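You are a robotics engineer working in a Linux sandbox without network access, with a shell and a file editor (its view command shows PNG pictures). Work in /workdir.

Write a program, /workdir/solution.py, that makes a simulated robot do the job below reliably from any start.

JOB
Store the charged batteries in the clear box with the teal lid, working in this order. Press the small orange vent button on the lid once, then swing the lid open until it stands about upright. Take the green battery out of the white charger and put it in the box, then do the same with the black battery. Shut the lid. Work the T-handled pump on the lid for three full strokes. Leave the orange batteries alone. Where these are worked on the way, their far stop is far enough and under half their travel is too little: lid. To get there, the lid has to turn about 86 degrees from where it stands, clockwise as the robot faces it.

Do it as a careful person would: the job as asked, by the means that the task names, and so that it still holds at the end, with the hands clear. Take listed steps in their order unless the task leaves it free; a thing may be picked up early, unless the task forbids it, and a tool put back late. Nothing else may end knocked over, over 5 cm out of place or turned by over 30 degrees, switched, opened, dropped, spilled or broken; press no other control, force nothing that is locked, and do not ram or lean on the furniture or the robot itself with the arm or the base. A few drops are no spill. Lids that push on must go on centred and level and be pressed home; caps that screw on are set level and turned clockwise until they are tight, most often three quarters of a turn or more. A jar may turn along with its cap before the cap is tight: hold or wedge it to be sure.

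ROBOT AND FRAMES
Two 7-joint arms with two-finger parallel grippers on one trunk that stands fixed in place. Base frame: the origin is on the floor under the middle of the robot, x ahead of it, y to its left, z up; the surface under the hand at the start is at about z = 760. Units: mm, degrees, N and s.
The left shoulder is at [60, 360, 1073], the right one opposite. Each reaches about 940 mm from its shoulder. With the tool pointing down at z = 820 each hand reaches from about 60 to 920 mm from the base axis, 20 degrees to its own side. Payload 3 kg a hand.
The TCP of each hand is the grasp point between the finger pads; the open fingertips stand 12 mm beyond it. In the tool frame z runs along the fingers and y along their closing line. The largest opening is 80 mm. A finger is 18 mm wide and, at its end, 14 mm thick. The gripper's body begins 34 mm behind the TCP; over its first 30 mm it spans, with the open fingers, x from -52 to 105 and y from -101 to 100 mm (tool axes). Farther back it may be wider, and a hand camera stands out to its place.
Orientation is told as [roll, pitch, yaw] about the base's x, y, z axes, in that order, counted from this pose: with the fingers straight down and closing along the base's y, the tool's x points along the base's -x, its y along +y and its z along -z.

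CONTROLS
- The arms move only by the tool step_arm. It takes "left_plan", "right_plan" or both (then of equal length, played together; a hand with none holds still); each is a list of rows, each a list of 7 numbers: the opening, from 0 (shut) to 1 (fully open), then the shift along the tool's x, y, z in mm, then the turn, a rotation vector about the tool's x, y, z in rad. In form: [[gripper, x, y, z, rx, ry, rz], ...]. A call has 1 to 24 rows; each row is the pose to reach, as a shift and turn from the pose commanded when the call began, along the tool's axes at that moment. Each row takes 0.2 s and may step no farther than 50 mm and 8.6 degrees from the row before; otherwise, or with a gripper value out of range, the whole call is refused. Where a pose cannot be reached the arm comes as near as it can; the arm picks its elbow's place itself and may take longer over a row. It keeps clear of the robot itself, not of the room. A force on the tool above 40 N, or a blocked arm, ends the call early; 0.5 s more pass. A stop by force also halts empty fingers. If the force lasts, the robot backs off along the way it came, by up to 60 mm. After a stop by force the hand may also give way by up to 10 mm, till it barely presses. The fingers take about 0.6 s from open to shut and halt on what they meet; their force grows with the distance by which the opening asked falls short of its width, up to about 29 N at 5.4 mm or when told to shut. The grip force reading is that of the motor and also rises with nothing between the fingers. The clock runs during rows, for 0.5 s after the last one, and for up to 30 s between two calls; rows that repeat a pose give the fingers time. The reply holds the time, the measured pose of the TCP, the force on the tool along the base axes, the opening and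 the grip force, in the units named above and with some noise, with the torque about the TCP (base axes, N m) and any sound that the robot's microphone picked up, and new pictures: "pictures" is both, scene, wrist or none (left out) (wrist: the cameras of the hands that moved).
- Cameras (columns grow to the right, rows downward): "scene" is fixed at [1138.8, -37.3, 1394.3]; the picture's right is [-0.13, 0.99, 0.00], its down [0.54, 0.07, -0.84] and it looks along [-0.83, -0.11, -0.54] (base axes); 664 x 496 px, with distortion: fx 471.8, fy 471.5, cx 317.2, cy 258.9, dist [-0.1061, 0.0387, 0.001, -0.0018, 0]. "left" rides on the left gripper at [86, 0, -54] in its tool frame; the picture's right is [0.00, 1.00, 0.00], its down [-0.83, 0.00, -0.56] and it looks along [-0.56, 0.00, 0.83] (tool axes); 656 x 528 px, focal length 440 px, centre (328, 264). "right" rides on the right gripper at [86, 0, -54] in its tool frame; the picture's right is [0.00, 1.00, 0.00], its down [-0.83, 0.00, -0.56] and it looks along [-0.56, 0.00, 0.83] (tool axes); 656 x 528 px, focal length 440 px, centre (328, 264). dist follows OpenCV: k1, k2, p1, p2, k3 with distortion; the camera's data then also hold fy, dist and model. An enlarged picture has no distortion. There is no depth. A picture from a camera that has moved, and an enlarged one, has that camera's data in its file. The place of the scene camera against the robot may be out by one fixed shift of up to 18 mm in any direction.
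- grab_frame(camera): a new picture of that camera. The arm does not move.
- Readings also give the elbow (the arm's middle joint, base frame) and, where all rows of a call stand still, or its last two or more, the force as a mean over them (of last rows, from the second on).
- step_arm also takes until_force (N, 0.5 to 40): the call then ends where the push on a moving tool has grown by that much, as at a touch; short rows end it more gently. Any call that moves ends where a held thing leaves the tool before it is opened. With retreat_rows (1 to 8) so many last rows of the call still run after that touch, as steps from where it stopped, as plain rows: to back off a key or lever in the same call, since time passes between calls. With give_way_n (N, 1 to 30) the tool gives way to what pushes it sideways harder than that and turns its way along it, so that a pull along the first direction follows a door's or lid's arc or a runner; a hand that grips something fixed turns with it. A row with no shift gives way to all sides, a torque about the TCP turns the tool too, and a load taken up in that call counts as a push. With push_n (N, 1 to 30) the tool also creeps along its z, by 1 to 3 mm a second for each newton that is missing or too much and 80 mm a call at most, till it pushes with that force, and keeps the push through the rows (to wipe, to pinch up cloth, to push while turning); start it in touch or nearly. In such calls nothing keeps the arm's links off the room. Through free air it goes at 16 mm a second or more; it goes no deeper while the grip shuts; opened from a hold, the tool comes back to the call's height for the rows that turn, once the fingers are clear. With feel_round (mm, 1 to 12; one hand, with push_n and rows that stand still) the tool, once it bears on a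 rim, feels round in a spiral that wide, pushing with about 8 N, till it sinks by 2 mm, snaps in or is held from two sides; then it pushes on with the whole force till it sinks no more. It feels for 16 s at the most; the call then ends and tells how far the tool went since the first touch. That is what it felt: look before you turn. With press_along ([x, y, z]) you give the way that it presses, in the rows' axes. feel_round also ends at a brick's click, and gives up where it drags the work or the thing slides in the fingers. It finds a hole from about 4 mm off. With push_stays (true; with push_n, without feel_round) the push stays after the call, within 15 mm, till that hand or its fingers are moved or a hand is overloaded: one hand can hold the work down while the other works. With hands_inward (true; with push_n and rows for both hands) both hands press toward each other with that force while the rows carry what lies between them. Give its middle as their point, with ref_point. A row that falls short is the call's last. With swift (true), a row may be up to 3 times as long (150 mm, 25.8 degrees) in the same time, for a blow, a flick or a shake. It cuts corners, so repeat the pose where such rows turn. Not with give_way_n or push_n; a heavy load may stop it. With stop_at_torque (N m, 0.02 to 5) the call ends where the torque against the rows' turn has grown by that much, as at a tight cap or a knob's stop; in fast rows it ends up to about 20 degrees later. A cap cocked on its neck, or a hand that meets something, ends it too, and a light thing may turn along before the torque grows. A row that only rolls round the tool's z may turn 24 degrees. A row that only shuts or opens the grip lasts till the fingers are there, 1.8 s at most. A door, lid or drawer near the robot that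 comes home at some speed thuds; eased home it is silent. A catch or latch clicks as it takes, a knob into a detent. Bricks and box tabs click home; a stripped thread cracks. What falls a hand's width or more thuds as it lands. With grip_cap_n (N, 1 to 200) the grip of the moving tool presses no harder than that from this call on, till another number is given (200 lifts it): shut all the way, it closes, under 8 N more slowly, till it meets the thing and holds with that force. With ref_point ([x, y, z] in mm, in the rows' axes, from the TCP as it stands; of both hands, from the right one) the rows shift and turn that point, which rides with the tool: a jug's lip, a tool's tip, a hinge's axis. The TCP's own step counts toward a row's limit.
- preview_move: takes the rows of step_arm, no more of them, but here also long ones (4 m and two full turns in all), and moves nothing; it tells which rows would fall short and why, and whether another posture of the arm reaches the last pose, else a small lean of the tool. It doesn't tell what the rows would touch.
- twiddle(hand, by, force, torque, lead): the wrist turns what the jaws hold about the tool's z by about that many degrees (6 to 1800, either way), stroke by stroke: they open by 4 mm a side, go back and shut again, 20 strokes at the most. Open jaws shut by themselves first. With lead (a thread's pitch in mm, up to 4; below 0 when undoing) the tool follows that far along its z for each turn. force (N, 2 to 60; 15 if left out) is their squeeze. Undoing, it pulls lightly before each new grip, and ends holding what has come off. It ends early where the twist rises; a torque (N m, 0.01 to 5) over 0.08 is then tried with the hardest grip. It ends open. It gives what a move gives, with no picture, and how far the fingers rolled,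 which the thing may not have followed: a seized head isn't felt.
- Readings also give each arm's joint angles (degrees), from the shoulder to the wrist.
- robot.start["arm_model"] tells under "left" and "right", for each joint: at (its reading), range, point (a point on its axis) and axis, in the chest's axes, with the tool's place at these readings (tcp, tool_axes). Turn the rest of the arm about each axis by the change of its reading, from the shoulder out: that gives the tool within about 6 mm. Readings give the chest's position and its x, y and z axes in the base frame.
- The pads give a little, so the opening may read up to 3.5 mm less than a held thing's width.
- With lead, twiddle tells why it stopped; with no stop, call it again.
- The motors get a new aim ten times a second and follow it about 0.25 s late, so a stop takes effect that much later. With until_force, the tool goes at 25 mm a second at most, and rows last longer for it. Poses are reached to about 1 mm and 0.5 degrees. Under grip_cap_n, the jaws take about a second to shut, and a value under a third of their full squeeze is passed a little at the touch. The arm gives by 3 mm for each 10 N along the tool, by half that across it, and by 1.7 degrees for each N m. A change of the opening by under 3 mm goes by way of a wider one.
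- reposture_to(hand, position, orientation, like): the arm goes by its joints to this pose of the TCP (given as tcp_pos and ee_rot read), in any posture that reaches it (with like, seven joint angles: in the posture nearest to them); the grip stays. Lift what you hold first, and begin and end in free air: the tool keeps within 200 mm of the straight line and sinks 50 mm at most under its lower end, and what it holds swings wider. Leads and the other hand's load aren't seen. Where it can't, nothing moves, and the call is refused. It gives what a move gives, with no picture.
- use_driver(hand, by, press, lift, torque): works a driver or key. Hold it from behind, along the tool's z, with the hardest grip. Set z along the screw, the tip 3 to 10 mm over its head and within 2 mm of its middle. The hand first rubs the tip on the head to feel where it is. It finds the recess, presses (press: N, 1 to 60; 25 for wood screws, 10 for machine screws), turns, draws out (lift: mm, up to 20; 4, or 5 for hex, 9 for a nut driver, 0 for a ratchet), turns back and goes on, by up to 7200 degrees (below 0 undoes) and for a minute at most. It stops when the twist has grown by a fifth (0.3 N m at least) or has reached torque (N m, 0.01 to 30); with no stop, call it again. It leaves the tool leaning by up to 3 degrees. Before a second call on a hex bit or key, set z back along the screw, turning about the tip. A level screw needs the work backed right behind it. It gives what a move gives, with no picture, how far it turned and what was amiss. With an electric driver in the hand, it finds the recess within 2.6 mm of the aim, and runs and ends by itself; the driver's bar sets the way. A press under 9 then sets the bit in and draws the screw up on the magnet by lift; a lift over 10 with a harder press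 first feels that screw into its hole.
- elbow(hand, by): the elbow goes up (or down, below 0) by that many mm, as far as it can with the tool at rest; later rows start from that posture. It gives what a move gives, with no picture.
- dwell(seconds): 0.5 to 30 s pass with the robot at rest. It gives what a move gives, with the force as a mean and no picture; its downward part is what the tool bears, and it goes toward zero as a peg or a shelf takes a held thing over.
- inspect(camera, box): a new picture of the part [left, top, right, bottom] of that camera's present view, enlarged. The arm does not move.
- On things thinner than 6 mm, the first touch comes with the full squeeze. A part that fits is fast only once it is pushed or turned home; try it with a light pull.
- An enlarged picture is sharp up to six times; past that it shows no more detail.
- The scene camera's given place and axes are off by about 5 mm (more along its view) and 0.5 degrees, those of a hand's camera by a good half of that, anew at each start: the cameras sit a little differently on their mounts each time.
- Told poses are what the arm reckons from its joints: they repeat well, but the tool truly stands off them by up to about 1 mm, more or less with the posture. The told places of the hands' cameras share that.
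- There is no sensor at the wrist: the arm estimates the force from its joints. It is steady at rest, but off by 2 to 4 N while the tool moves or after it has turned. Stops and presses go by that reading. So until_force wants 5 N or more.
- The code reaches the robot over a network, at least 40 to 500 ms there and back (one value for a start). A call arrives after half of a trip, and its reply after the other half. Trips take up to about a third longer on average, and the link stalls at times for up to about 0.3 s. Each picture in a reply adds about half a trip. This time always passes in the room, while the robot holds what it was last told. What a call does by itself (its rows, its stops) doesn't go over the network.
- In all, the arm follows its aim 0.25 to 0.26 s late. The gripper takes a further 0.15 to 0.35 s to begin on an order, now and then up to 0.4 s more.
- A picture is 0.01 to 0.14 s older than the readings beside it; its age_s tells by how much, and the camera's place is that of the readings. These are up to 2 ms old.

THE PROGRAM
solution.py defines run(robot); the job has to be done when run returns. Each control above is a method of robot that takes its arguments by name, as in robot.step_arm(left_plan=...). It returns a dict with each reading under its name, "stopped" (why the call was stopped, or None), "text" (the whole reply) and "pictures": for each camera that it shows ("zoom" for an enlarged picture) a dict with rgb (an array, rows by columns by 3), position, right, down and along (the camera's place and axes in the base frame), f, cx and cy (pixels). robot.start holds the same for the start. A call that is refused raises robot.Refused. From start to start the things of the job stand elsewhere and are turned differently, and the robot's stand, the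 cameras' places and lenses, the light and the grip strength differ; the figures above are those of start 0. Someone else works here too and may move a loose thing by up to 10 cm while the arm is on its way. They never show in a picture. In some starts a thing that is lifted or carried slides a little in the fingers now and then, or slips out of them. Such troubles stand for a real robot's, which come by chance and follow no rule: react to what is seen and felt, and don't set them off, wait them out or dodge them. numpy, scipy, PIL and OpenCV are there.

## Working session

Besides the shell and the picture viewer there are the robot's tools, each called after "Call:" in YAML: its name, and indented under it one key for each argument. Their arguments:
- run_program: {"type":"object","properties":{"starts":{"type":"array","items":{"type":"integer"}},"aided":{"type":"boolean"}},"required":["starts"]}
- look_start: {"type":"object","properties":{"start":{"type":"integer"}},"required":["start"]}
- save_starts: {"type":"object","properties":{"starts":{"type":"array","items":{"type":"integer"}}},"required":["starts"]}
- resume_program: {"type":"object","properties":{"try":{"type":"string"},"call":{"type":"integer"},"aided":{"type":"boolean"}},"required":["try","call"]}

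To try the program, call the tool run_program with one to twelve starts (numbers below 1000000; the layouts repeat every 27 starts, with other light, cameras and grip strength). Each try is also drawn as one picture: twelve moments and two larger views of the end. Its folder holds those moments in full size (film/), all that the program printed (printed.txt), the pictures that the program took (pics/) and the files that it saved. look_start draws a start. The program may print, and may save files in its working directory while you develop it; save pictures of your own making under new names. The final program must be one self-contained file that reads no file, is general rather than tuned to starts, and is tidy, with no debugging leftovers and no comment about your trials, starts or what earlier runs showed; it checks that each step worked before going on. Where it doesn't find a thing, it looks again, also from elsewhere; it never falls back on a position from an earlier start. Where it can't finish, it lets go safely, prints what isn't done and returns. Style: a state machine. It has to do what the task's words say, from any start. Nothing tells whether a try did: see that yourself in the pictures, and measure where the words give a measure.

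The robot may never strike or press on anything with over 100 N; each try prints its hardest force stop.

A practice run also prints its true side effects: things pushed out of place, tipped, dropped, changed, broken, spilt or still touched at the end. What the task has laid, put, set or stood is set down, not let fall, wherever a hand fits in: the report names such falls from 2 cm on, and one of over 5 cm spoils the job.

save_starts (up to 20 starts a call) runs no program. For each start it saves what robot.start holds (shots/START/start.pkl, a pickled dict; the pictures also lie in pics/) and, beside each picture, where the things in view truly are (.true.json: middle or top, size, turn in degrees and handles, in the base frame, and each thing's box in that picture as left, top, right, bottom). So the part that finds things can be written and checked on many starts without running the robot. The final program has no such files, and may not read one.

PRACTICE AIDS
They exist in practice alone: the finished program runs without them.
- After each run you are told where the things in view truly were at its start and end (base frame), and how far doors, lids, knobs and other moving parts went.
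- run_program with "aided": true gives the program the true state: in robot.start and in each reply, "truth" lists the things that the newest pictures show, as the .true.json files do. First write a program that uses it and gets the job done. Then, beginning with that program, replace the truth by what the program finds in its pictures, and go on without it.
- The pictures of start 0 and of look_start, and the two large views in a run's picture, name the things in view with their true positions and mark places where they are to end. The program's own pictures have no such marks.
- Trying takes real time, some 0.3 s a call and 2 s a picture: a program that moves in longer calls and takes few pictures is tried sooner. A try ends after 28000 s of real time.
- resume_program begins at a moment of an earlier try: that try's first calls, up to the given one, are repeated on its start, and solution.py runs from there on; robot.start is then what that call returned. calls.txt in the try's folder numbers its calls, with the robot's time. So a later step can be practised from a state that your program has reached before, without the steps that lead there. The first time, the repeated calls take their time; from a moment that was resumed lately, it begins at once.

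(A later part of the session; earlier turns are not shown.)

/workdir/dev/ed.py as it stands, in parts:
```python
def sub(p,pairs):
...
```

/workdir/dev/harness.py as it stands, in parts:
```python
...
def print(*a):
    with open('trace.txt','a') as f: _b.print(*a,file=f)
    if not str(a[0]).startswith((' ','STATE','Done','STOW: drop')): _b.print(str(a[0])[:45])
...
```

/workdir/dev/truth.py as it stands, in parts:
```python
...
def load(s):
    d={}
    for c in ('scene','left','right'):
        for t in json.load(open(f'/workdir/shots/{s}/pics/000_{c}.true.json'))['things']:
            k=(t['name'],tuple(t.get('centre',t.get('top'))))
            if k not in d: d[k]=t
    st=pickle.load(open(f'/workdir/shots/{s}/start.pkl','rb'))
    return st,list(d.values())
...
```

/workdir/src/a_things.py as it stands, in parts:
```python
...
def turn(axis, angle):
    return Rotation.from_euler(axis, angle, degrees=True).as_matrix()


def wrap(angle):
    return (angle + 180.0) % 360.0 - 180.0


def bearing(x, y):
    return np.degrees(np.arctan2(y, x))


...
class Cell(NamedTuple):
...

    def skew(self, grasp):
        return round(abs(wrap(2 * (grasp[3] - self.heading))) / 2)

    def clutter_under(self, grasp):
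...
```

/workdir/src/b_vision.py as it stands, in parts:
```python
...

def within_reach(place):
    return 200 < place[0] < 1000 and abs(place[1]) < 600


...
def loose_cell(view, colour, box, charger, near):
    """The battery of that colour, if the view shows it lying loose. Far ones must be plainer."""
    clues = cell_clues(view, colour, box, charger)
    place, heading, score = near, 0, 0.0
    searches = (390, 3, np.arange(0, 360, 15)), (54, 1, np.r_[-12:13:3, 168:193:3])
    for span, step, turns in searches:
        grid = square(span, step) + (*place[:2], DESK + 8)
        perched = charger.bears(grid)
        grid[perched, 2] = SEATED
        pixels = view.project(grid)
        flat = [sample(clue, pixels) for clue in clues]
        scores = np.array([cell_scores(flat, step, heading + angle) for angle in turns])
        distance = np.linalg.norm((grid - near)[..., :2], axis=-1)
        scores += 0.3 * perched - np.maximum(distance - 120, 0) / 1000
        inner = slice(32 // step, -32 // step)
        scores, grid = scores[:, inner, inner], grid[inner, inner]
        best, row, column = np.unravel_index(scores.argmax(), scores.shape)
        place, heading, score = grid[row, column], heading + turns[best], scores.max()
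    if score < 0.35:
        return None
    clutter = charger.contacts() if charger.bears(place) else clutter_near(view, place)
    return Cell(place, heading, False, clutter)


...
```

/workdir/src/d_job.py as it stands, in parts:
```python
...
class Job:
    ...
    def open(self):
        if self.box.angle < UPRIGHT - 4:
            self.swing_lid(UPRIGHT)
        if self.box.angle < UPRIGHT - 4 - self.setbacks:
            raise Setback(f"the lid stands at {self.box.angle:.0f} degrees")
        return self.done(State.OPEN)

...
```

```bash
cd /workdir && cat src/d_job.py
```

```text
# --------------------------------------------------------------------------
# The job
# --------------------------------------------------------------------------

class State(enum.Enum):
    PREPARE = enum.auto()
    LOCATE = enum.auto()
    VENT = enum.auto()
    OPEN = enum.auto()
    SEEK = enum.auto()
    FETCH = enum.auto()
    STOW = enum.auto()
    SHUT = enum.auto()
    PUMP = enum.auto()
    RECOVER = enum.auto()
    LET_GO = enum.auto()
    FINISH = enum.auto()
    END = enum.auto()


class Step(NamedTuple):
    words: str
    state: State
    colour: str = ""


STEPS = (Step("press the vent button", State.VENT),
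         Step("open the lid", State.OPEN),
         Step("put the green battery in the box", State.FETCH, "green"),
         Step("put the black battery in the box", State.FETCH, "black"),
         Step("shut the lid", State.SHUT),
         Step("work the pump for three strokes", State.PUMP))


def tip_depth(lean):
    """How far the lowest corner of the fingertips lies under the TCP."""
    return FINGERTIP * np.cos(np.radians(lean)) + 9 * abs(np.sin(np.radians(lean)))


def likeness(a, b):
    """From 1 for the same grasp down to 0 for unlike ones."""
    unlike = apart(a, b) / 6, wrap(2 * (a[3] - b[3])) / 20, (a[4] - b[4]) / 20
    return 1 / (1 + np.dot(unlike, unlike)) ** 2


class Job:
    """The state machine. Each state is the method of its name, and gives the next state."""

    PATIENCE = 9              # setbacks that are borne in one step

    def __init__(self, robot):
        self.robot = robot
        self.hands = [Hand(robot, "left"), Hand(robot, "right")]
        self.hand = self.hands[0]     # the one that is, or last was, at work
        self.steps = list(STEPS)      # those still to do
        self.setbacks = 0
        self.strokes = 0
        self.box = self.charger = None
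        self.scene_error = np.zeros(3)
        self.cell = None              # where the present step's battery was last seen
        self.load = 0.0               # its width between the fingers while it is held
        self.lost_at = None           # where it went missing
        self.aim = GATE               # the last pose of the work in hand
        self.misses = []              # the aims that led to a setback in this step

    def run(self):
        state = State.PREPARE
        while state is not State.END:
            try:
                state = getattr(self, state.name.lower())()
            except (Setback, self.robot.Refused) as trouble:
                print(f"{state.name}: {trouble}")
                state = self.after_setback(state)
        undone = "; ".join(step.words for step in self.steps)
        print(f"Not done: {undone}." if undone else "The job is done.")

    def after_setback(self, state):
        self.setbacks += 1
        self.misses.append(self.aim)
        if self.setbacks <= self.PATIENCE:
            return State.RECOVER
        return {State.LET_GO: State.FINISH, State.FINISH: State.END}.get(state, State.LET_GO)

    def resume(self):
        """The state in which the first open step goes on."""
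        if not self.steps:
            return State.FINISH
        step = self.steps[0]
        if step.state is State.PUMP and self.box.angle > AJAR:
            return State.SHUT
        if not step.colour:
            return step.state
        if self.load:
            return State.STOW
        if self.box.angle < UPRIGHT - 12:
            return State.OPEN
        return State.SEEK if self.cell is None else State.FETCH

    def done(self, state):
        """Tick off the first open step, if it is the one that begins in this state."""
        if self.steps[0].state is state:
            print(f"Done: {self.steps.pop(0).words}.")
            self.setbacks, self.cell, self.lost_at, self.misses = 0, None, None, []
        return self.resume()

    # ---- states ----

    def prepare(self):
        """Correct the scene camera's place by the hands' cameras, then clear its view."""
        pictures = self.robot.start["pictures"]
        afar = search_charger(View(pictures["scene"]))
        near = [search_charger(hand.view_of(pictures[hand.name])) for hand in self.hands]
        near = [charger for charger in near if afar and charger and apart(afar, charger) < 40]
        if near:
            self.scene_error[:2] = np.subtract(afar, np.mean(near, axis=0))[:2]
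        for hand in self.hands:
            hand.move([at_height(hand.pose, ALOFT) - (60, 0, 0, 0, 0), hand.parking])
        return State.LOCATE

    def locate(self):
        angles = (0, 30, 60, UPRIGHT) if len(self.steps) < len(STEPS) else (0,)
        results = []
        for view in self.outlooks([]):
            results.append(search_box(view, angles))
            self.charger = search_charger(view) or self.charger
            if results[-1][0] > 0.55:
                break
        score, box = max(results, key=SCORE)
        if score < 0.35:
            raise Setback("the box is not to be seen")
        self.box = box
        return self.resume()

    def vent(self):
        opener = self.plan(self.swing_choices(UPRIGHT), WIDE).hand
        near, press = self.approach(self.vent_choices, self.sight_box, 0, [opener])
        before = self.box.on_lid(BUTTON)
        touched = self.hand.sink(press[2] - 10, force=16)
        clicked = "click" in self.hand.sounds
        on_button = touched and abs(self.hand.pose[2] - press[2]) < 4
        if clicked:
            self.done(State.VENT)
        self.hand.move([near])
        self.sight_box(self.hand.look())
        if not clicked and not (on_button and apart(before, self.box.on_lid(BUTTON)) < 12):
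            raise Setback("the fingers missed the button")
        return self.done(State.VENT)

    def open(self):
        if self.box.angle < UPRIGHT - 4:
            self.swing_lid(UPRIGHT)
        if self.box.angle < UPRIGHT - 4 - self.setbacks:
            raise Setback(f"the lid stands at {self.box.angle:.0f} degrees")
        return self.done(State.OPEN)

    def seek(self):
        spots = [self.lost_at, self.charger and self.charger.on_body((0, 0, DESK)), self.box.middle]
        for view in self.outlooks([spot for spot in spots if spot is not None]):
            self.cell = self.find_cell(view)
            if self.cell is not None:
                return self.done(State.FETCH) if self.box.holds(self.cell.place) else State.FETCH
        raise Setback("the battery is not to be seen")

    def fetch(self):
        opening = 40 if self.cell.seated else WIDE
        _, near, grasp = self.approach(self.grasp_choices, self.sight_cell, opening)
        self.hand.opening = OPENINGS[self.cell.skew(grasp)]
        self.hand.move([near])
        touched = self.hand.sink(grasp[2] - 8, force=6)
        if touched and self.hand.pose[2] < grasp[2] + (2.5 if self.cell.seated else 27):
            self.hand.set_opening(0)
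        self.load = next(filter(self.hand.grips, (CELL_WIDTH, CELL_LENGTH)), 0.0)
        if not self.load:
            self.lost_at = self.cell.place
            raise Setback("the fingers did not get hold of the battery")
        self.hand.move([raised(self.hand.pose, 15)], step=3)
        self.hand.move([near], step=CARRY_STEP)
        self.check_load()
        return State.STOW

    def stow(self):
        _, low, *away = self.approach(self.stow_choices, self.sight_box, 0)
        self.check_load()
        self.hand.move([at_height(low, RIM + 40)], step=12)
        self.hand.sink(low[2])
        self.check_load()
        if self.hand.pose[2] > low[2] + 6:
            raise Setback("the battery did not get down into the box")
        self.hand.set_opening(self.load + 12)
        self.load, self.cell, self.lost_at = 0.0, None, low[:3]
        self.hand.move(away)
        view = self.hand.look()
        self.sight_box(view)
        cell = loose_cell(view, self.steps[0].colour, self.box, self.charger, self.lost_at)
        if not self.box.holds(self.lost_at if cell is None else cell.place):
            raise Setback("the battery is not in the box")
        return self.done(State.FETCH)

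    def shut(self):
        if self.box.angle > AJAR:
            self.swing_lid(0)
        if self.box.angle > AJAR:
            raise Setback(f"the lid stands at {self.box.angle:.0f} degrees")
        return self.done(State.SHUT)

    def pump(self):
        near, bottom, top = self.approach(self.pump_choices, self.sight_box, 40)
        if self.hand.sink(bottom[2]):
            raise Setback("the fingers met something above the handle")
        self.hand.set_opening(0)
        self.hand.glide([raised(bottom, -2)], 4)      # this also presses the lid home
        while self.strokes < STROKES:
            self.hand.glide([top], 12)
            reached = self.hand.reading("tcp_pos")[2]
            self.hand.glide([raised(bottom, -1)], 12)
            travel = reached - self.hand.reading("tcp_pos")[2]
            if not self.hand.grips(HANDLE_WIDTH) or travel < PUMP_TRAVEL - 3:
                raise Setback("the stroke was not a full one")
            self.strokes += 1
        self.hand.set_opening(40)
        self.hand.move([near])
        self.sight_box(self.hand.look())
        return self.done(State.PUMP)

    def recover(self):
        """Let go of all but a battery, draw back, and look afresh."""
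        hand = self.hand
        if self.load and not hand.grips(self.load):
            self.load, self.lost_at = 0.0, hand.pose[:3]
        if not self.load:
            self.cell = None
            if hand.opening == 0:
                hand.set_opening(min(hand.reading("width") + 12, WIDE))
        if hand.pose[2] < HOVER:
            hand.move([raised(hand.pose, 40)], step=10)
            self.visit(self.hover_choices(self.box.middle))
        return State.LOCATE if self.steps else State.FINISH

    def let_go(self):
        """Set a held battery down where it came from, and free the fingers."""
        if self.load and self.hand.grips(self.load):
            route = self.plan(self.grasp_choices(), 0)
            self.travel(route._replace(way=[*route.way, route.work[1]]), 0)
            self.hand.sink(route.work[2][2] - 8, force=6)
        self.load = 0.0
        self.hand.set_opening(min(self.hand.reading("width") + 12, WIDE))
        self.hand.move([raised(self.hand.pose, 40)], step=10)
        return State.FINISH

    def finish(self):
        self.park()
        return State.END

    # ---- the ways in which each piece of work can be done ----

    def over(self, pose, height):
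        """The pose from which a hand looks and comes down; it is higher after setbacks."""
        return at_height(pose, height + 25 * (self.setbacks % 3))

    def vent_choices(self):
        choices = {}
        for aside, lean in itertools.product((-20, 0, 30, 60, 90), (-18, -8)):
            press = pose_at(self.box.on_lid(BUTTON), self.box.heading + aside, lean)
            press = raised(press, tip_depth(lean))
            choices[aside, lean] = abs(aside) / 100, [self.over(press, DESK + 215), press]
        return choices

    def swing_choices(self, goal):
        angles = np.linspace(self.box.angle, goal, int(abs(goal - self.box.angle) / 6) + 2)
        choices = {}
        for leans in itertools.product((-20, -10, 0), (0, 10, 20)):     # when shut, and when open
            arc = [pose_at(self.box._replace(angle=angle).on_lid(TAB), self.box.heading,
                           np.interp(angle, (0, UPRIGHT), leans)) for angle in angles]
            ends = [self.over(end, max(end[2] + 60, DESK + 205)) for end in (arc[0], arc[-1])]
            choices[leans] = apart(leans, (-20, 10)) / 100, [ends[0], *arc, ends[1]]
        return choices

    def grasp_choices(self):
        """A loose battery may also be taken askew, by its ends or off its middle."""
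        cell = self.cell
        floor, dislikes, shifts, leans = BAY_TOP, {0: 0}, [0], range(-32, 33, 4)
        if not cell.seated:
            floor, shifts, leans = DESK, (0, -5, 5), range(-30, 46, 15)
            dislikes = {0: 0, 90: 3, -25: 4, 25: 4, -75: 12, 75: 12, -50: 20, 50: 20}
        choices = {}
        for aside, flip, shift, lean in itertools.product(dislikes, (0, 180), shifts, leans):
            grasp = ahead(pose_at(cell.place, cell.heading + aside + flip, lean), shift)
            grasp = at_height(grasp, floor + tip_depth(lean))
            near = self.over(grasp, RIM + 45)
            look = ahead(near, 2 * max(-12 - lean, 0))
            dislike = (dislikes[aside] + abs(shift) / 2 + (lean / 20) ** 2
                       + cell.clutter_under(grasp)
                       + sum(400 * likeness(grasp, miss) for miss in self.misses))
            choices[aside, flip, shift, lean] = dislike, [look, near, grasp]
        return choices

    def stow_choices(self):
        """The batteries go side by side, as low as the palm over the rim lets them."""
        side = 14 if self.steps[0].colour == "green" else -14
        choices = {}
        for aside, shift, lean in itertools.product(range(-50, 51, 25), (10, 22, 35), (0, -10, -20)):
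            place = MIDDLE + (shift, 0, 0) + turn("z", aside) @ (0, side, 0)
            low = pose_at(self.box.on_body(place), self.box.heading + aside, lean)
            low = at_height(low, RIM - PALM - lean / 6)
            near = self.over(low, RIM + 105)
            look = pose_at((*low[:2], RIM + 170), low[3], 0)
            choices[aside, shift, lean] = abs(aside) / 25 - lean / 20, [near, low, near, look]
        return choices

    def pump_choices(self):
        choices = {}
        for aside in (-90, 90):
            low = raised(pose_at(self.box.on_body(HANDLE), self.box.heading + aside, 0), GROOVE)
            choices[aside] = 0, [self.over(low, DESK + 255), low, raised(low, PUMP_TRAVEL)]
        return choices

    def hover_choices(self, spot):
        """High over a spot, by choice with the camera on the side away from the lid."""
        facing = bearing(spot[0] - self.box.x, spot[1] - self.box.y)
        choices = {}
        for aside, shift in itertools.product(range(-180, 180, 30), (0, 90)):
            pose = ahead(pose_at((*spot[:2], HOVER), facing + aside, 12), shift)
            choices[aside, shift] = (aside / 60) ** 2 + shift / 90, [pose]
        return choices

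    # ---- moves that the states share ----

    def planner(self, opening):
        return Planner(self.box, self.charger, self.load or opening, bool(self.load))

    def plan(self, choices, opening, hands=None):
        hands = [self.hand] if self.load else hands or self.hands
        return self.planner(opening).best(hands, choices)

    def travel(self, route, opening):
        if route.hand is not self.hand:
            self.park()
            self.hand = route.hand
        if route.gated:
            self.withdraw()
            self.hand.reposture(GATE, route.joints)
        self.hand.opening = opening
        self.hand.move(route.way[1:], step=CARRY_STEP if self.load else FREE_STEP)

    def withdraw(self):
        """Bring the hand that is at work up to the gate."""
        hand = self.hand
        if hand.pose[2] < ALOFT - 10:
            choices = {facing: (0, [pose_at(GATE[:3], facing, 0)])
                       for facing in (hand.pose[3], GATE[3])}
            self.travel(self.planner(hand.opening).best([hand], choices, sways=()), hand.opening)

    def park(self):
        hand = self.hand
        if not hand.parked:
            self.withdraw()
            hand.reposture(hand.parking, hand.arm.postures(hand.parking, [0])[0])

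    def visit(self, choices):
        opening = 0 if self.load else WIDE
        self.travel(self.plan(choices, opening), opening)

    def approach(self, choices, sight, opening, hands=None):
        """Go over a thing and look, until it is where the plan has it. Gives the work's poses."""
        for _ in range(5):
            route = self.plan(choices(), opening, hands)
            self.aim = route.work[-1]
            self.travel(route, opening)
            sight(self.hand.look())
            if route.choice not in choices():
                continue
            work = np.array(choices()[route.choice][1])
            work[:, 3] += 360 * round((self.hand.pose[3] - work[0, 3]) / 360)
            if strides(self.hand.pose, work[0], 8, 5) < 1:
                self.hand.move(work[:1])
                return work
        raise Setback("the thing does not stay where it was seen")

    def swing_lid(self, goal):
        """Pinch the tab lightly by its sides, so that it can pivot, and lead it round."""
        _, *arc, away = self.approach(lambda: self.swing_choices(goal), self.sight_box, 68)
        if self.hand.sink(arc[0][2]):
            raise Setback("the fingers met something above the tab")
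        self.hand.set_opening(0, force=10)
        if not self.hand.grips(TAB_WIDTH):
            raise Setback("the tab is not between the fingers")
        self.hand.glide(arc[1:-1], min(3 * len(arc), 24))
        self.hand.glide(arc[-1:], 12)
        self.box = self.box._replace(angle=goal)
        self.hand.set_opening(WIDE)
        self.hand.move([away], step=25)
        self.sight_box(self.hand.look())

    # ---- looks that the states share ----

    def outlooks(self, spots):
        """Views, each from elsewhere: the hand, the room, over these spots, and from afar."""
        if not self.hand.parked:
            yield self.hand.look()
        picture = self.robot.grab_frame(camera="scene")["pictures"]["scene"]
        yield View(picture, picture["position"] - self.scene_error)
        for spot in spots:
            self.visit(self.hover_choices(spot))
            yield self.hand.look()
        for y in (0, 180, -180):
            self.visit({y: (0, [GATE + (-50, y, 0, 0, 10)])})
            yield self.hand.look()

    def check_load(self):
        if not self.hand.grips(self.load):
            raise Setback("the battery has left the fingers")

    def sight_box(self, view):
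        box = track_box(view, self.box)
        if box is None:
            score, box = search_box(view, [self.box.angle], self.box)
            if score < 0.45:
                raise Setback("the box is not where it was")
        self.box = box

    def sight_cell(self, view):
        cell = self.find_cell(view)
        if cell is None or self.box.holds(cell.place):
            raise Setback("the battery is not where it was")
        turned = wrap(2 * (cell.heading - self.cell.heading)) / 2
        self.cell = cell._replace(heading=self.cell.heading + turned)

    def find_cell(self, view):
        """The present step's battery, in its bay or lying loose, if the view shows it."""
        colour = self.steps[0].colour
        charger = self.charger and track_charger(view, self.charger) or search_charger(view)
        self.charger = charger or self.charger
        seated = charger and seated_cell(view, colour, charger)
        if view is not self.hand.view:        # the room's camera is too far from a loose one
            return seated
        if self.lost_at is None:
            if seated or not charger:
                return seated
            self.lost_at = charger.on_body((0, 0, DESK))
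        near = self.lost_at if self.cell is None else self.cell.place
        return loose_cell(view, colour, self.box, self.charger, near) or seated


def run(robot):
    Job(robot).run()
```

```bash
cd /workdir && cat dev/ed.py dev/build.sh dev/all.sh && cat dev/harness.py && cat dev/scatter.py && ls dev
```

```text
def sub(p,pairs):
    p='/workdir/'+p; s=open(p).read()
    for a,b in pairs:
        if isinstance(a,tuple):
            assert s.count(a[0])==1,(p,a,s.count(a[0])); i=s.index(a[0]); j=s.index(a[1],i) if a[1] else len(s); s=s[:i]+b+s[j:]
        else:
            assert s.count(a)==1,(p,a,s.count(a)); s=s.replace(a,b)
    open(p,'w').write(s)
#!/bin/bash
# build.sh [extra files...]
cd /workdir; (cat src/a_things.py; echo; cat src/b_vision.py src/c_arm.py src/d_job.py "$@") > solution.py; python3 -m py_compile solution.py; wc -l solution.py
cd /workdir; export OMP_NUM_THREADS=1 OPENBLAS_NUM_THREADS=1; (python3 dev/mock.py 0 1 2 3 4 5 6 7 8 9 > /tmp/a.txt 2>&1 & python3 dev/mock.py 10 11 12 13 14 15 16 17 18 19 > /tmp/b.txt 2>&1; wait); cat /tmp/a.txt /tmp/b.txt | cut -c1-230


# ======== development harness ========
import pickle as _pickle, time as _time, builtins as _b
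def print(*a):
    with open('trace.txt','a') as f: _b.print(*a,file=f)
    if not str(a[0]).startswith((' ','STATE','Done','STOW: drop')): _b.print(str(a[0])[:45])
class _Spy:
    def __init__(s,robot):
        s.r=robot; s.start=robot.start; s.Refused=robot.Refused; s.log=[('start',{},robot.start)]; s.hook=None; s.told=set()
    def __getattr__(s,name):
        def call(**kw):
            r=(s.hook and s.hook(name,kw)) or getattr(s.r,name)(**kw); s.log.append((name,kw,r)); n=len(s.log)-1
            if name=='step_arm':
                h='left' if 'left_plan' in kw else 'right'
                print(f'  #{n} t{r["clock"]} {h[0]} n{len(kw[h+"_plan"])}',*[f'{k}={v}' for k,v in kw.items() if 'plan' not in k],r[h+'_tcp_pos'],r[h+'_ee_rot'],'F',r[h+'_ft_force'],'w',r[h+'_width'],r[h+'_gripper_force'],[int(q) for q in r[h+'_joint angles']],*[x[:90] for x in r['text'].split('\n') if not x.startswith(('left','right','clock','chest'))])
            elif name=='reposture_to':
                h=kw['hand']; print(f'  #{n} t{r["clock"]} repo {h[0]}',r[h+'_tcp_pos'],r[h+'_ee_rot'],[int(q) for q in kw['like']],[int(q) for q in r[h+'_joint angles']],*[x[:150] for x in r['text'].split('\n') if not x.startswith(('left','right','clock','chest'))])
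            else:
                print(f'  #{n}',name,kw)
                for t in r.get('truth') or []:
                    if t['name']=='lid': print('      T lid',t['pivot'][:2],round(float(np.degrees(np.arctan2(t['axis'][0],-t['axis'][1]))),1),t['now'])
                    if t['name']=='pump handle' and t['now']>.5: print('      T pump',t['now'])
                    if t['name'] in('rechargeable battery','battery charger') and str(t['centre']) not in s.told: s.told.add(str(t['centre'])); print('      T',t['name'][-7:],t['centre'],t['yaw'],t['tilt'])
            return r
        return call
def _trace(cls,name,show):
    f=getattr(cls,name)
    def g(self,*a,**k):
        t=_time.process_time()
        if show is None: print('STATE',name)
        r=f(self,*a,**k)
        if show: print(f'    {name} {_time.process_time()-t:.1f}s',show(self,r))
        return r
    setattr(cls,name,g)
np.set_printoptions(suppress=True,precision=1,linewidth=200)
for _s in State:
    if _s is not State.END: _trace(Job,_s.name.lower(),None)
_trace(Job,'sight_box',lambda j,r:np.array(j.box))
_trace(Job,'locate',lambda j,r:(np.array(j.box),np.array(j.charger)))
_trace(Job,'find_cell',lambda j,r:(r and r[:3],j.charger and np.array(j.charger)))
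_trace(Planner,'best',lambda p,r:f'{r.hand.name} {r.work[0]} top {max(w[2] for w in r.way):.0f}')
def _setup(job,spy): pass
def run(robot):
    spy=_Spy(robot)
    try:
        job=Job(spy); _setup(job,spy); job.run()
    finally:
        _pickle.dump(spy.log,open('log.pkl','wb'))

_NDROP={'g':3,'b':6}; _TRUTH=True
def _setup(job,spy):
    rng=np.random.default_rng(int(abs(spy.start['left_tcp_pos'][0])*10)+_SEED); left=dict(_NDROP); T0=spy.start['truth']
    C0=np.mean([t['centre'] for t in T0 if t['name']=='rechargeable battery' and t['centre'][2]>780],0)
    def true_cell(view,colour,box,charger,near):
        T=[r for n,k,r in spy.log if n=='grab_frame' and k['camera']!='scene'][-1]['truth']
        B=[t for t in T if t['name']=='rechargeable battery' and t['centre'][2]>700 and min(apart(t['centre'],C0+(-200,y,0)) for y in(-150,-180))>14]
        if colour=='green': B=[t for t in B if not(apart(t['centre'],charger.on_body((0,-22,0)))<8 and t['centre'][2]<788)]
        else:
            B.sort(key=lambda t:box.holds(np.array(t['centre'])))
            if B and box.holds(np.array(B[-1]['centre'])) and job.hand.pose[2]!=RIM+170: B=B[:-1]
        if not B: return None
        p=np.array(B[0]['centre'])
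        return Cell(p,(B[0]['yaw']+90)%180,False,np.zeros((0,3)) if charger.bears(p) else clutter_near(view,p))
    if _TRUTH: globals()['loose_cell']=true_cell
    stow=job.stow
    def scatter():
        c=job.steps[0].colour[0]
        if not left[c]: return stow()
        left[c]-=1
        for _ in range(30):
            kind=rng.choice(['charger','wall','pad','edge','line'],p=[.3,.22,.18,.12,.18] if c=='b' else [.2,.25,.2,.15,.2]); z=rng.uniform(815,850)
            if kind=='charger': p=job.charger.on_body((*rng.uniform(-30,30,2),0))
            if kind=='edge': p=job.charger.on_body(turn('z',rng.choice([90,180,270]))@(rng.uniform(58,75),rng.uniform(-50,50),0)); z=800
            if kind=='pad': p=C0+(rng.uniform(-130,20),rng.uniform(125,190),0); z=800
            if kind=='wall': p=job.box.on_body(MIDDLE+turn('z',rng.choice([-90,0,90]))@(rng.uniform(103,125),rng.uniform(-80,80),0)); z=870
            if kind=='line': p=C0+(job.box.middle-C0)*rng.uniform(.2,.6); z=900
            if kind=='line' and apart(p,job.box.middle)<130: continue
            if p[0]<C0[0]-205 or apart(p,C0+(-200,-165,0))<70: continue
            f=rng.uniform(0,180)
            try: route=job.plan({(k,l):(abs(l)/10,[pose_at((*p[:2],h),f+k,l) for h in(905,z)]) for k in(0,180) for l in(0,-15)},0)
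            except Setback: continue
            break
        job.travel(route,0); job.hand.move([route.work[-1]],step=15)
        job.hand.set_opening(job.load+20); job.hand.move([at_height(job.hand.pose,905)]); job.hand.set_opening(0)
        job.setbacks=0; job.misses=[]
        raise Setback(f'drop {c} {kind}')
    job.stow=scatter
_SEED=0
all.sh
bm.py
build.sh
col.py
det.py
dimlib.py
dims.py
dims2.py
drops.py
dv.py
dv2.py
ed.py
ev.py
fing.py
fing2.py
ga.py
harness.py
kin.py
lc.py
lib0.py
list.py
mkdrop.py
mkset.py
mock.py
mont.py
ov.py
pic.py
pr.sh
rect.py
replay.py
scatter.py
set
solution_v1.py
src_v1
study.py
study2.py
tab.py
tm.py
truth.py
tv.py
vis0.py
```

```bash
cd /workdir && cat dev/dv2.py && cat dev/mock.py && python3 - <<'E'
import glob,json
for f in sorted(glob.glob('shots/*/pics/*scene.true.json'))[:3]:
    d=json.load(open(f)); 
    for t in (d if isinstance(d,list) else d.get('things',d)): print({k:v for k,v in t.items() if k in('name','centre','size','top','yaw')})
    print()
E
```

```text
"loose_cell as in the program, on the labelled set"
exec(open('/workdir/dev/dv.py').read().replace("exec(open('/workdir/dev/det.py').read())","").split("def work")[0])
def work(f):
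    R=[]; rng=np.random.default_rng(0)
    for d in pickle.load(open(f,'rb')):
        v=View(d['pic'],d['place'],d['axes']); v.clear=d['clear'].astype(np.float32); col=d['mov']; t=d['now'].get(col); p=t and np.array(t['centre'])
        if t and p[2]>800: t=None
        near=(p if t else d['ch'].on_body((0,0,0)))+np.r_[rng.normal(0,50,2),0]
        c=loose_cell(v,col,d['box'],d['ch'],near); vis=t and (v.at(v.clear*(1-v.cover(d['box'].shape()[0])),p+lattice(15,15)).min()>.9)
        s=seated_cell(v,col,d['ch']) if track_charger(v,d['ch']) else None
        if c and t and apart(c.place,p)<22:
            e=(c.place-p)@turn('z',c.heading); seat=s and apart(s.place,p)<4 and p[2]<787
            R.append(('seatedloose' if seat else 'ok' if abs(e[1])<4 else 'off',crop(v,d['pic']['rgb'],p,f"{d['id']}|{'S' if seat else ''} e{e[0]:.0f},{e[1]:.0f}",c)))
        elif c: R.append(('FP',crop(v,d['pic']['rgb'],c.place,d['id']+'|FP',c)))
        elif vis and not(s and apart(s.place,p)<8): R.append(('FN',crop(v,d['pic']['rgb'],p,d['id']+'|FN')))
    return R
if __name__=='__main__':
    R=sum(mp.Pool(2).map(work,sorted(sum([glob.glob(f'/workdir/dev/set/{a}.*.pkl') for a in sys.argv[1:]],[])),1),[])
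    print({k:sum(r[0]==k for r in R) for k in dict(R)})
    mont(sum([[r[1] for r in R if r[0]==k][:16] for k in('FP','FN','off','seatedloose')],[]),'/tmp/m.jpg',16,120)
"""Kinematic mock: vision replaced by truth; reports true clearances."""
import sys,time,io,contextlib; sys.path.insert(0,'/workdir/dev')
import truth
exec(''.join(open('/workdir/src/'+f).read() for f in('a_things.py','b_vision.py','c_arm.py','d_job.py')))
np.set_printoptions(suppress=True,precision=0,linewidth=200)
class Mock:
    class Refused(Exception): pass
    def __init__(s,st,box,ch):
        s.start=st; s.last={k:v for k,v in st.items() if k!='pictures'}; s.box=box; s.ch=ch; s.t=0
        s.arm={h:Arm(st,h) for h in('left','right')}; s.q={h:np.array([st[h+'_joint angles']]) for h in s.arm}
        s.cmd={h:(np.array(st[h+'_tcp_pos']),np.diag([-1.,1,-1])) for h in s.arm}; s.min={}; s.state=''
    def note(s,k,v,x=''):
        if k not in s.min or v<s.min[k][0]: s.min[k]=(round(float(v)),s.state[:2]+x)
    def grab_frame(s,camera): s.t+=.4; return {'pictures':{camera:{'position':np.zeros(3)}}}
    def reposture_to(s,hand,position,orientation,like):
        h=hand; s.q[h]=np.array([like]); tcp,tool,_,_=s.arm[h].forward(s.q[h]); assert np.linalg.norm(tcp[0]-position)<1,(tcp,position); s.t+=3
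        s.cmd[h]=(np.array(position),np.diag([-1.,1,-1]))
        s.last={**s.last,h+'_tcp_pos':tcp[0],h+'_ee_rot':np.zeros(3),h+'_joint angles':s.q[h][0],'stopped':None,'text':''}
        return s.last
    def step_arm(s,until_force=None,grip_cap_n=None,**kw):
        (k,rows),=kw.items(); h=k[:-5]; p0,R0=s.cmd[h]; arm=s.arm[h]; prev=np.zeros(6); stopped=None; text=''
        assert 1<=len(rows)<=24
        for row in np.array(rows):
            assert np.linalg.norm(row[1:4]-prev[:3])<=50 and (Rotation.from_rotvec(row[4:]).inv()*Rotation.from_rotvec(prev[3:])).magnitude()<np.radians(8.6); 
            s.t+=max(.2,np.linalg.norm(row[1:4]-prev[:3])/25 if until_force else 0); prev=row[1:]
            p=p0+R0@row[1:4]; R=R0@Rotation.from_rotvec(row[4:]).as_matrix()
            pose=np.r_[p,np.degrees(np.arctan2(R[0,1],-R[1,1])),np.degrees(np.arctan2(R[2,0],-R[2,2]))]
            if until_force and s.state in('vent','fetch'):
                fl=(862 if s.state=='vent' else 782 if s.job.cell.seated else 760)+tip_depth(pose[4])
                if p[2]<fl: p[2]=pose[2]=fl; stopped='force'; text='heard: click'
            s.q[h],miss=arm.reach(s.q[h],pose[None]); s.cmd[h]=(p,R)
            w=row[0]*80
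            C,r=arm.balls(s.q[h],[(0,sd*(w/2+o),z,rr) for sd in(-1,1) for o,z,rr in((6,4,8),(12,-17,13))]); C=C[0]
            c=np.array([*s.ch0[:2],0]); L=C-c
            s.note('lamp',(np.hypot(np.maximum(np.hypot(L[:,0]+100,L[:,1]-428)-72,0),np.maximum(np.abs(L[:,2]-1150)-66,0))-r).min())
            F=(L-(-15,-361,1025))@turn('z',-15)
            s.note('fan',(np.hypot(np.maximum(np.hypot(F[:,1],F[:,2])-136,0),np.maximum(np.abs(F[:,0])-45,0))-r).min())
            s.note('wall',(298-L[:,0]-r).min()); s.note('lee',arm.leeway(s.q[h])[0],str(s.q[h][0].astype(int).tolist()) if arm.leeway(s.q[h])[0]<10 else '')
            if s.state in('open','shut') and row[0]==0 and s.job.hand.opening==0 and s.last[h+'_width']>40:
                d=(p-s.box.on_body(HINGE))@turn('z',s.box.heading); s.box=s.box._replace(angle=np.degrees(np.arctan2(d[2]+1,d[0])))
            W,S=s.box.blocks()
            G=np.array([gaps(C[4:],r[4:],*b) for b in S]); i,j=np.unravel_index(G.argmin(),G.shape); s.note('lid',G.min(),f' p{i} '+(str(HAND_BALLS[j,:3]) if j<len(HAND_BALLS) else 'F'+str(FOREARM_BALLS[j-len(HAND_BALLS),:2])))
            if s.state!='stow': s.note('rim',min(gaps(C[4:],r[4:],*b).min() for b in W))
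            if stopped: break
        s.t+=.8
        tcp,tool,_,_=arm.forward(s.q[h])
        if w==0 and s.state!='vent': w=s.job.load or {'open':50,'shut':50,'pump':15,'fetch':12}.get(s.state,0)
        s.last={**s.last,h+'_tcp_pos':tcp[0],h+'_ee_rot':Rotation.from_matrix(tool[0]*(-1,1,-1)).as_euler('xyz',degrees=True),h+'_joint angles':s.q[h][0],h+'_width':w,'stopped':stopped,'text':text}
        return s.last
calibrate=lambda *a:None
View=lambda *a:0
Hand.view_of=View
Hand.look=lambda self:self.robot.grab_frame(camera=self.name)
def trial(st,box,ch,ch0=None,verbose=False):
    m=Mock(st,box,ch); m.ch0=ch0 or ch; g=globals()
    g['search_box']=lambda *a:(1,m.box); g['track_box']=lambda *a:m.box; g['search_charger']=g['track_charger']=lambda *a:m.ch
    g['seated_cell']=lambda v,col,c:{k:Cell(c.on_body((0,y,SEATED)),c.heading,True) for k,y in(('green',22),('black',-22)) if m.state!='stow'}.get(col)
    g['loose_cell']=lambda *a:Cell(m.box.middle,0,False)
    job=m.job=Job(m); notes=[]
    for stt in State:
        n=stt.name.lower()
        if n=='end': continue
        def f(n=n,o=getattr(job,n)): m.state=n; return o()
        setattr(job,n,f)
    ot=job.travel
    def travel(route,op):
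        if route.work[0][2]<1250: notes.append(f"{m.state[:2]}:{'G%.0f'%route.joints[2] if route.gated else ''}{route.hand.name[0]}{route.work[0][3]:.0f}/{route.work[0][4]:.0f}^{max(w[2] for w in route.way[-4:]):.0f}")
        if verbose: print(m.state,route.hand.name,np.array(route.way),file=sys.stderr)
        ot(route,op)
    job.travel=travel
    t=time.process_time(); out=io.StringIO()
    with contextlib.redirect_stdout(out): job.run()
    bad=[l for l in out.getvalue().splitlines() if not l.startswith(('Done','The job'))]
    return f"t{m.t:.0f}+{time.process_time()-t:.0f} "+' '.join(notes)+'\n      '+' '.join(f'{k}{v[0]}({v[1]})' for k,v in m.min.items())+' '+str(bad or '')
def layout(s):
    st,T=truth.load(s); l=[t for t in T if t['name']=='lid'][0]; u=np.subtract(l['handles'][0],l['pivot']); B=Box(*l['pivot'][:2],np.degrees(np.arctan2(u[1],u[0])),0)
    c=np.mean([t['centre'] for t in T if t['name']=='rechargeable battery' and t['centre'][2]>780],0)
    return st,B,Charger(c[0],c[1],0)
if __name__=='__main__':
    for s in map(int,[a for a in sys.argv[1:] if a!='-v']):
        st,B,C=layout(s); print(s,round(B.heading),trial(st,B,C,verbose='-v' in sys.argv),flush=True)
{'name': 'vent key', 'centre': [466.0, -35.0, 862.0]}
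{'name': 'lid', 'centre': [519.0, -62.0, 857.0]}
{'name': 'rechargeable battery', 'centre': [690.0, -58.0, 786.0], 'size': [13.0, 50.0, 13.0], 'yaw': -90.0}
{'name': 'vacuum box', 'top': [520.0, -65.0, 764.0], 'size': [142.0, 142.0], 'yaw': -166.0}
{'name': 'rechargeable battery', 'centre': [690.0, -102.0, 786.0], 'size': [13.0, 50.0, 13.0], 'yaw': -90.0}
{'name': 'pump handle', 'centre': [522.0, -75.0, 932.0]}
{'name': 'desk fan vanes', 'centre': [675.0, -441.0, 1025.0]}
{'name': 'desk fan', 'centre': [715.0, -451.0, 959.0], 'size': [268.0, 220.0, 399.0], 'yaw': -105.0}
{'name': 'desk fan speed dial', 'centre': [647.0, -433.0, 807.0]}

{'name': 'vent key', 'centre': [534.0, 15.0, 862.0]}
{'name': 'lid', 'centre': [570.0, -33.0, 857.0]}
{'name': 'rechargeable battery', 'centre': [790.0, -58.0, 786.0], 'size': [13.0, 50.0, 13.0], 'yaw': -90.0}
{'name': 'rechargeable battery', 'centre': [790.0, -102.0, 786.0], 'size': [13.0, 50.0, 13.0], 'yaw': -90.0}
{'name': 'pump handle', 'centre': [567.0, -46.0, 932.0]}
{'name': 'desk fan vanes', 'centre': [775.0, -441.0, 1025.0]}
{'name': 'desk fan', 'centre': [815.0, -451.0, 959.0], 'size': [268.0, 220.0, 399.0], 'yaw': -105.0}
{'name': 'rechargeable battery', 'centre': [590.0, -260.0, 767.0], 'size': [13.0, 50.0, 13.0], 'yaw': -90.0}
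{'name': 'desk fan speed dial', 'centre': [747.0, -433.0, 807.0]}
{'name': 'rechargeable battery', 'centre': [590.0, -230.0, 767.0], 'size': [13.0, 50.0, 13.0], 'yaw': -90.0}
{'name': 'desk lamp', 'centre': [801.0, 370.0, 988.0], 'size': [170.0, 374.0, 456.0], 'yaw': -80.0}
{'name': 'charging pad', 'centre': [770.0, 120.0, 766.0], 'size': [100.0, 170.0, 12.0], 'yaw': -90.0}

{'name': 'vent key', 'centre': [618.0, -44.0, 862.0]}
{'name': 'lid', 'centre': [596.0, -99.0, 857.0]}
{'name': 'rechargeable battery', 'centre': [790.0, -108.0, 786.0], 'size': [13.0, 50.0, 13.0], 'yaw': -90.0}
{'name': 'rechargeable battery', 'centre': [790.0, -152.0, 786.0], 'size': [13.0, 50.0, 13.0], 'yaw': -90.0}
{'name': 'pump handle', 'centre': [584.0, -103.0, 932.0]}
{'name': 'desk fan vanes', 'centre': [774.0, -491.0, 1025.0]}
{'name': 'rechargeable battery', 'centre': [590.0, -310.0, 767.0], 'size': [13.0, 50.0, 13.0], 'yaw': -90.0}
{'name': 'rechargeable battery', 'centre': [590.0, -280.0, 767.0], 'size': [13.0, 50.0, 13.0], 'yaw': -90.0}
```

```bash
cd /workdir && python3 - <<'E'
import sys; sys.path.insert(0,'dev')
from ed import sub
sub('src/b_vision.py',[
('''def within_reach(place):
    return 200 < place[0] < 1000 and abs(place[1]) < 600
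''','''def within_reach(places):
    x, y = places[..., 0], places[..., 1]
    return (x > 300) & (x < 950) & (np.abs(y) < 600)
'''),
('''        scores += 0.3 * perched - np.maximum(distance - 120, 0) / 1000
''','''        scores += 0.3 * perched - np.maximum(distance - 120, 0) / 1000
        scores *= within_reach(grid)
''')])
sub('src/a_things.py',[
('''    def skew(self, grasp):
        return round(abs(wrap(2 * (grasp[3] - self.heading))) / 2)
''','''    def matches(self, other):
        along, across, _ = np.abs((other.place - self.place) @ turn("z", self.heading))
        return along < 13 and across < 3 and abs(slant(other.heading, self.heading)) < 10

    def skew(self, grasp):
        return round(abs(slant(grasp[3], self.heading)))
'''),
('''def bearing(x, y):''','''def slant(a, b):
    """The angle from the line of heading b to that of heading a."""
    return wrap(2 * (a - b)) / 2


def bearing(x, y):''')])
sub('src/d_job.py',[
('wrap(2 * (a[3] - b[3])) / 20','slant(a[3], b[3]) / 10'),
('''        turned = wrap(2 * (cell.heading - self.cell.heading)) / 2
''','''        turned = slant(cell.heading, self.cell.heading)
'''),
('''        return loose_cell(view, colour, self.box, self.charger, near) or seated
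''','''        loose = loose_cell(view, colour, self.box, self.charger, near)
        return seated if not loose or (seated and seated.matches(loose)) else loose
''')])
E
sed -i "s/d\['id'\]+'|FP',c)/d['id']+'|FP%d'%c.place[0],c)/" dev/dv2.py
time timeout 560 python3 dev/dv2.py 8 9 11
```

```text
{'seatedloose': 45, 'ok': 227, 'off': 7, 'FN': 15, 'FP': 2}
real	1m52.610s
user	3m40.225s
sys	0m0.834s
```

View /tmp/m.jpg

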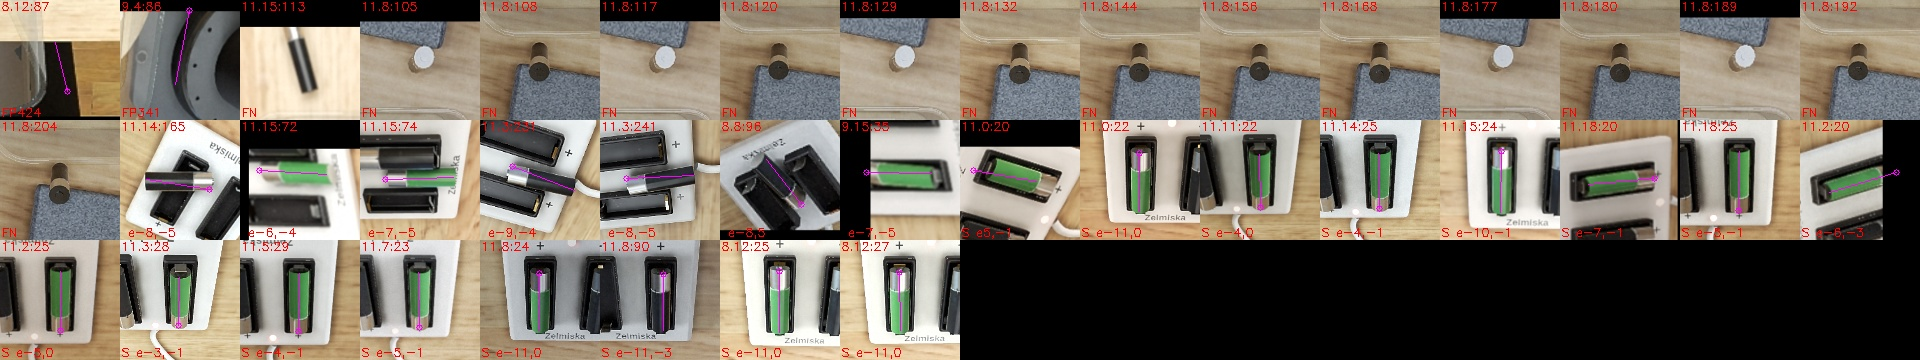

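```bash
cd /workdir && timeout 570 bash dev/all.sh
```

```text
0 104 t219+7 ve:G61l104/-18^975 op:l104/0^965 fe:G15l0/4^1100 st:l104/0^1010 fe:G-33r360/-20^1010 st:r129/0^1100 sh:G61r104/0^1091 pu:r194/0^1015
      lamp66(pr) fan85(fe) wall150(fe) lee13(st) lid9(fe p0 F[0. 0.]) rim32(fe) 
1 77 t213+7 ve:G61l107/-18^975 op:l77/0^965 fe:G-34r180/-4^1100 st:r102/-10^1010 fe:r360/0^1010 st:r102/-10^953 sh:G-34l77/0^1091 pu:l167/0^1015
      lamp42(pr) fan86(st) wall189(st) lee14(sh) lid12(fe p1 F[-175.   50.]) rim34(fe) 
2 71 t203+8 ve:G61l101/-18^1100 op:l71/0^965 fe:G-33r180/4^953 st:r406/-20^1010 fe:r360/-4^1100 st:r406/-20^953 sh:G-33l71/0^1091 pu:l161/0^1015
      lamp32(st) fan95(st) wall185(fe) lee22(st) lid16(ve p3 [-38.  -8. -68.]) rim44(sh) 
3 -75 t183+7 ve:G15r285/-18^975 op:r285/-10^965 fe:r180/-20^1010 st:r285/-10^953 fe:r180/-16^953 st:r285/-10^953 sh:r285/-0^1100 pu:r375/0^1015
      lamp11(pr) fan92(fe) wall210(fe) lee40(fe) lid15(ve p3 [-38.  -8. -68.]) rim45(fe) 
4 -91 t181+6 ve:G15r269/-18^1100 op:r269/0^965 fe:r360/-8^1100 st:r269/-20^953 fe:r360/-4^953 st:r269/0^953 sh:r269/0^1100 pu:r359/0^1015
      lamp62(pr) fan95(st) wall182(st) lee19(op) lid10(st p1 F[ 0. 82.]) rim44(sh) 
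5 17 t194+8 ve:G-33l17/-18^1010 op:l17/-10^1010 fe:G-34r360/0^1100 st:r377/-20^953 fe:r360/0^1010 st:r377/-20^953 sh:r377/0^1100 pu:r287/0^1015
      lamp28(pr) fan94(st) wall189(st) lee29(fe) lid15(ve p3 [-38.   8. -68.]) rim44(sh) 
6 -15 t176+8 ve:G61r345/-18^1100 op:r345/-10^965 fe:r360/8^1100 st:r345/-20^953 fe:r360/0^1010 st:r345/-20^953 sh:r345/-0^1100 pu:r435/0^1015
      lamp73(pr) fan94(st) wall189(st) lee11(st) lid12(st p1 F[ 0. 82.]) rim42(fe) 
7 -98 t180+6 ve:G42r262/-18^1100 op:r262/-20^965 fe:r180/-8^1100 st:r262/-10^953 fe:r180/-4^953 st:r262/-10^953 sh:r262/-0^1100 pu:r352/0^1015
      lamp68(pr) fan93(fe) wall248(st) lee12(fe) lid15(ve p3 [-38.  -8. -68.]) rim48(fe) 
8 10 t182+6 ve:G-13l10/-18^1010 op:l10/-20^1010 fe:l0/0^1100 st:l10/-20^953 fe:l0/4^1010 st:l10/-20^953 sh:l10/10^1100 pu:l100/0^1015
      lamp37(ve) fan93(st) wall189(st) lee25(op) lid15(ve p3 [-38.   8. -68.]) rim49(sh) 
9 -27 t180+6 ve:G61r333/-18^1010 op:r333/0^1100 fe:r360/-4^1100 st:r333/-20^953 fe:r360/0^1010 st:r333/-20^953 sh:r333/-0^1100 pu:r243/0^1015
      lamp58(pr) fan98(st) wall185(fe) lee23(fe) lid15(ve p3 [-38.  -8. -68.]) rim44(op) 
10 20 t199+9 ve:G-33l20/-18^1010 op:l20/-10^1010 fe:G15r360/0^1100 st:r380/-20^953 fe:r360/0^1010 st:r380/-20^953 sh:r380/-0^1100 pu:r290/0^1015
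      lamp125(pr) fan94(st) wall189(st) lee20(op) lid15(ve p3 [-38.   8. -68.]) rim46(op) 
11 75 t210+8 ve:G-33l105/-18^1100 op:l75/0^965 fe:l180/-12^1100 st:G-33l75/-10^1100 fe:l0/20^1100 st:G-33l75/-10^1100 sh:l75/20^1100 pu:l165/0^1015
      lamp32(sh) fan92(st) wall214(st) lee12(fe) lid16(ve p3 [-38.  -8. -68.]) rim44(sh) 
12 21 t180+7 ve:G-13l21/-18^1100 op:l21/-10^1010 fe:l0/0^953 st:l21/-20^953 fe:l0/-4^953 st:l21/-20^953 sh:l21/-0^1100 pu:l111/0^1015
      lamp94(pr) fan95(fe) wall185(fe) lee19(st) lid15(ve p3 [-38.   8. -68.]) rim46(op) 
13 -65 t184+6 ve:G42r295/-18^1010 op:r295/-20^965 fe:r180/-12^1100 st:r295/-10^953 fe:r180/-8^953 st:r295/-10^953 sh:r295/-0^1100 pu:r385/0^1015
      lamp104(op) fan93(st) wall253(st) lee22(fe) lid15(ve p3 [-38.  -8. -68.]) rim46(sh) 
14 -17 t195+9 ve:G42r343/-18^1100 op:r343/-10^965 fe:G-34r180/4^953 st:r343/-20^953 fe:r180/0^953 st:r343/-20^953 sh:r343/10^1100 pu:r253/0^1015
      lamp42(pr) fan94(fe) wall233(st) lee36(op) lid15(ve p3 [-38.  -8. -68.]) rim27(fe) 
15 -89 t180+8 ve:G42r271/-18^975 op:r271/-20^965 fe:r360/16^1100 st:r271/-10^953 fe:r180/-12^953 st:r271/-10^953 sh:r271/-0^1100 pu:r181/0^1015
      lamp145(op) fan92(fe) wall208(fe) lee13(fe) lid15(ve p3 [-38.  -8. -68.]) rim49(sh) 
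16 -175 t198+7 ve:G-33l185/-18^975 op:l185/-20^965 fe:G42r360/24^1100 st:r185/-10^1100 fe:r180/-16^1100 st:r185/-10^1100 sh:r185/-0^1100 pu:r275/0^1015
      lamp127(op) fan92(st) wall220(st) lee21(st) lid10(fe p3 [   0.   60. -122.]) rim49(sh) 
17 -79 t181+6 ve:G15r281/-18^975 op:r281/-20^965 fe:r180/-16^1100 st:r281/-10^953 fe:r180/-16^953 st:r281/-10^953 sh:r281/-0^1100 pu:r371/0^1015
      lamp83(op) fan92(fe) wall263(fe) lee13(op) lid15(ve p3 [-38.  -8. -68.]) rim49(sh) 
18 82 t214+6 ve:G61l112/-18^975 op:l82/0^965 fe:G-13r180/8^1010 st:G61r107/-10^1100 fe:r180/4^1100 st:r107/-10^1100 sh:G-33l82/0^1091 pu:l172/0^1015
      lamp52(pr) fan96(st) wall216(st) lee20(fe) lid14(fe p1 F[-175.   50.]) rim44(sh) 
19 83 t214+6 ve:G15l113/-18^1100 op:l83/0^965 fe:G-13l180/0^1010 st:l83/0^1010 fe:G-34r180/8^953 st:r108/-10^1010 sh:G-13l83/0^1091 pu:l-7/0^1015
      lamp34(pr) fan94(fe) wall194(st) lee13(st) lid10(fe p1 F[-130.   80.]) rim44(sh) 
```

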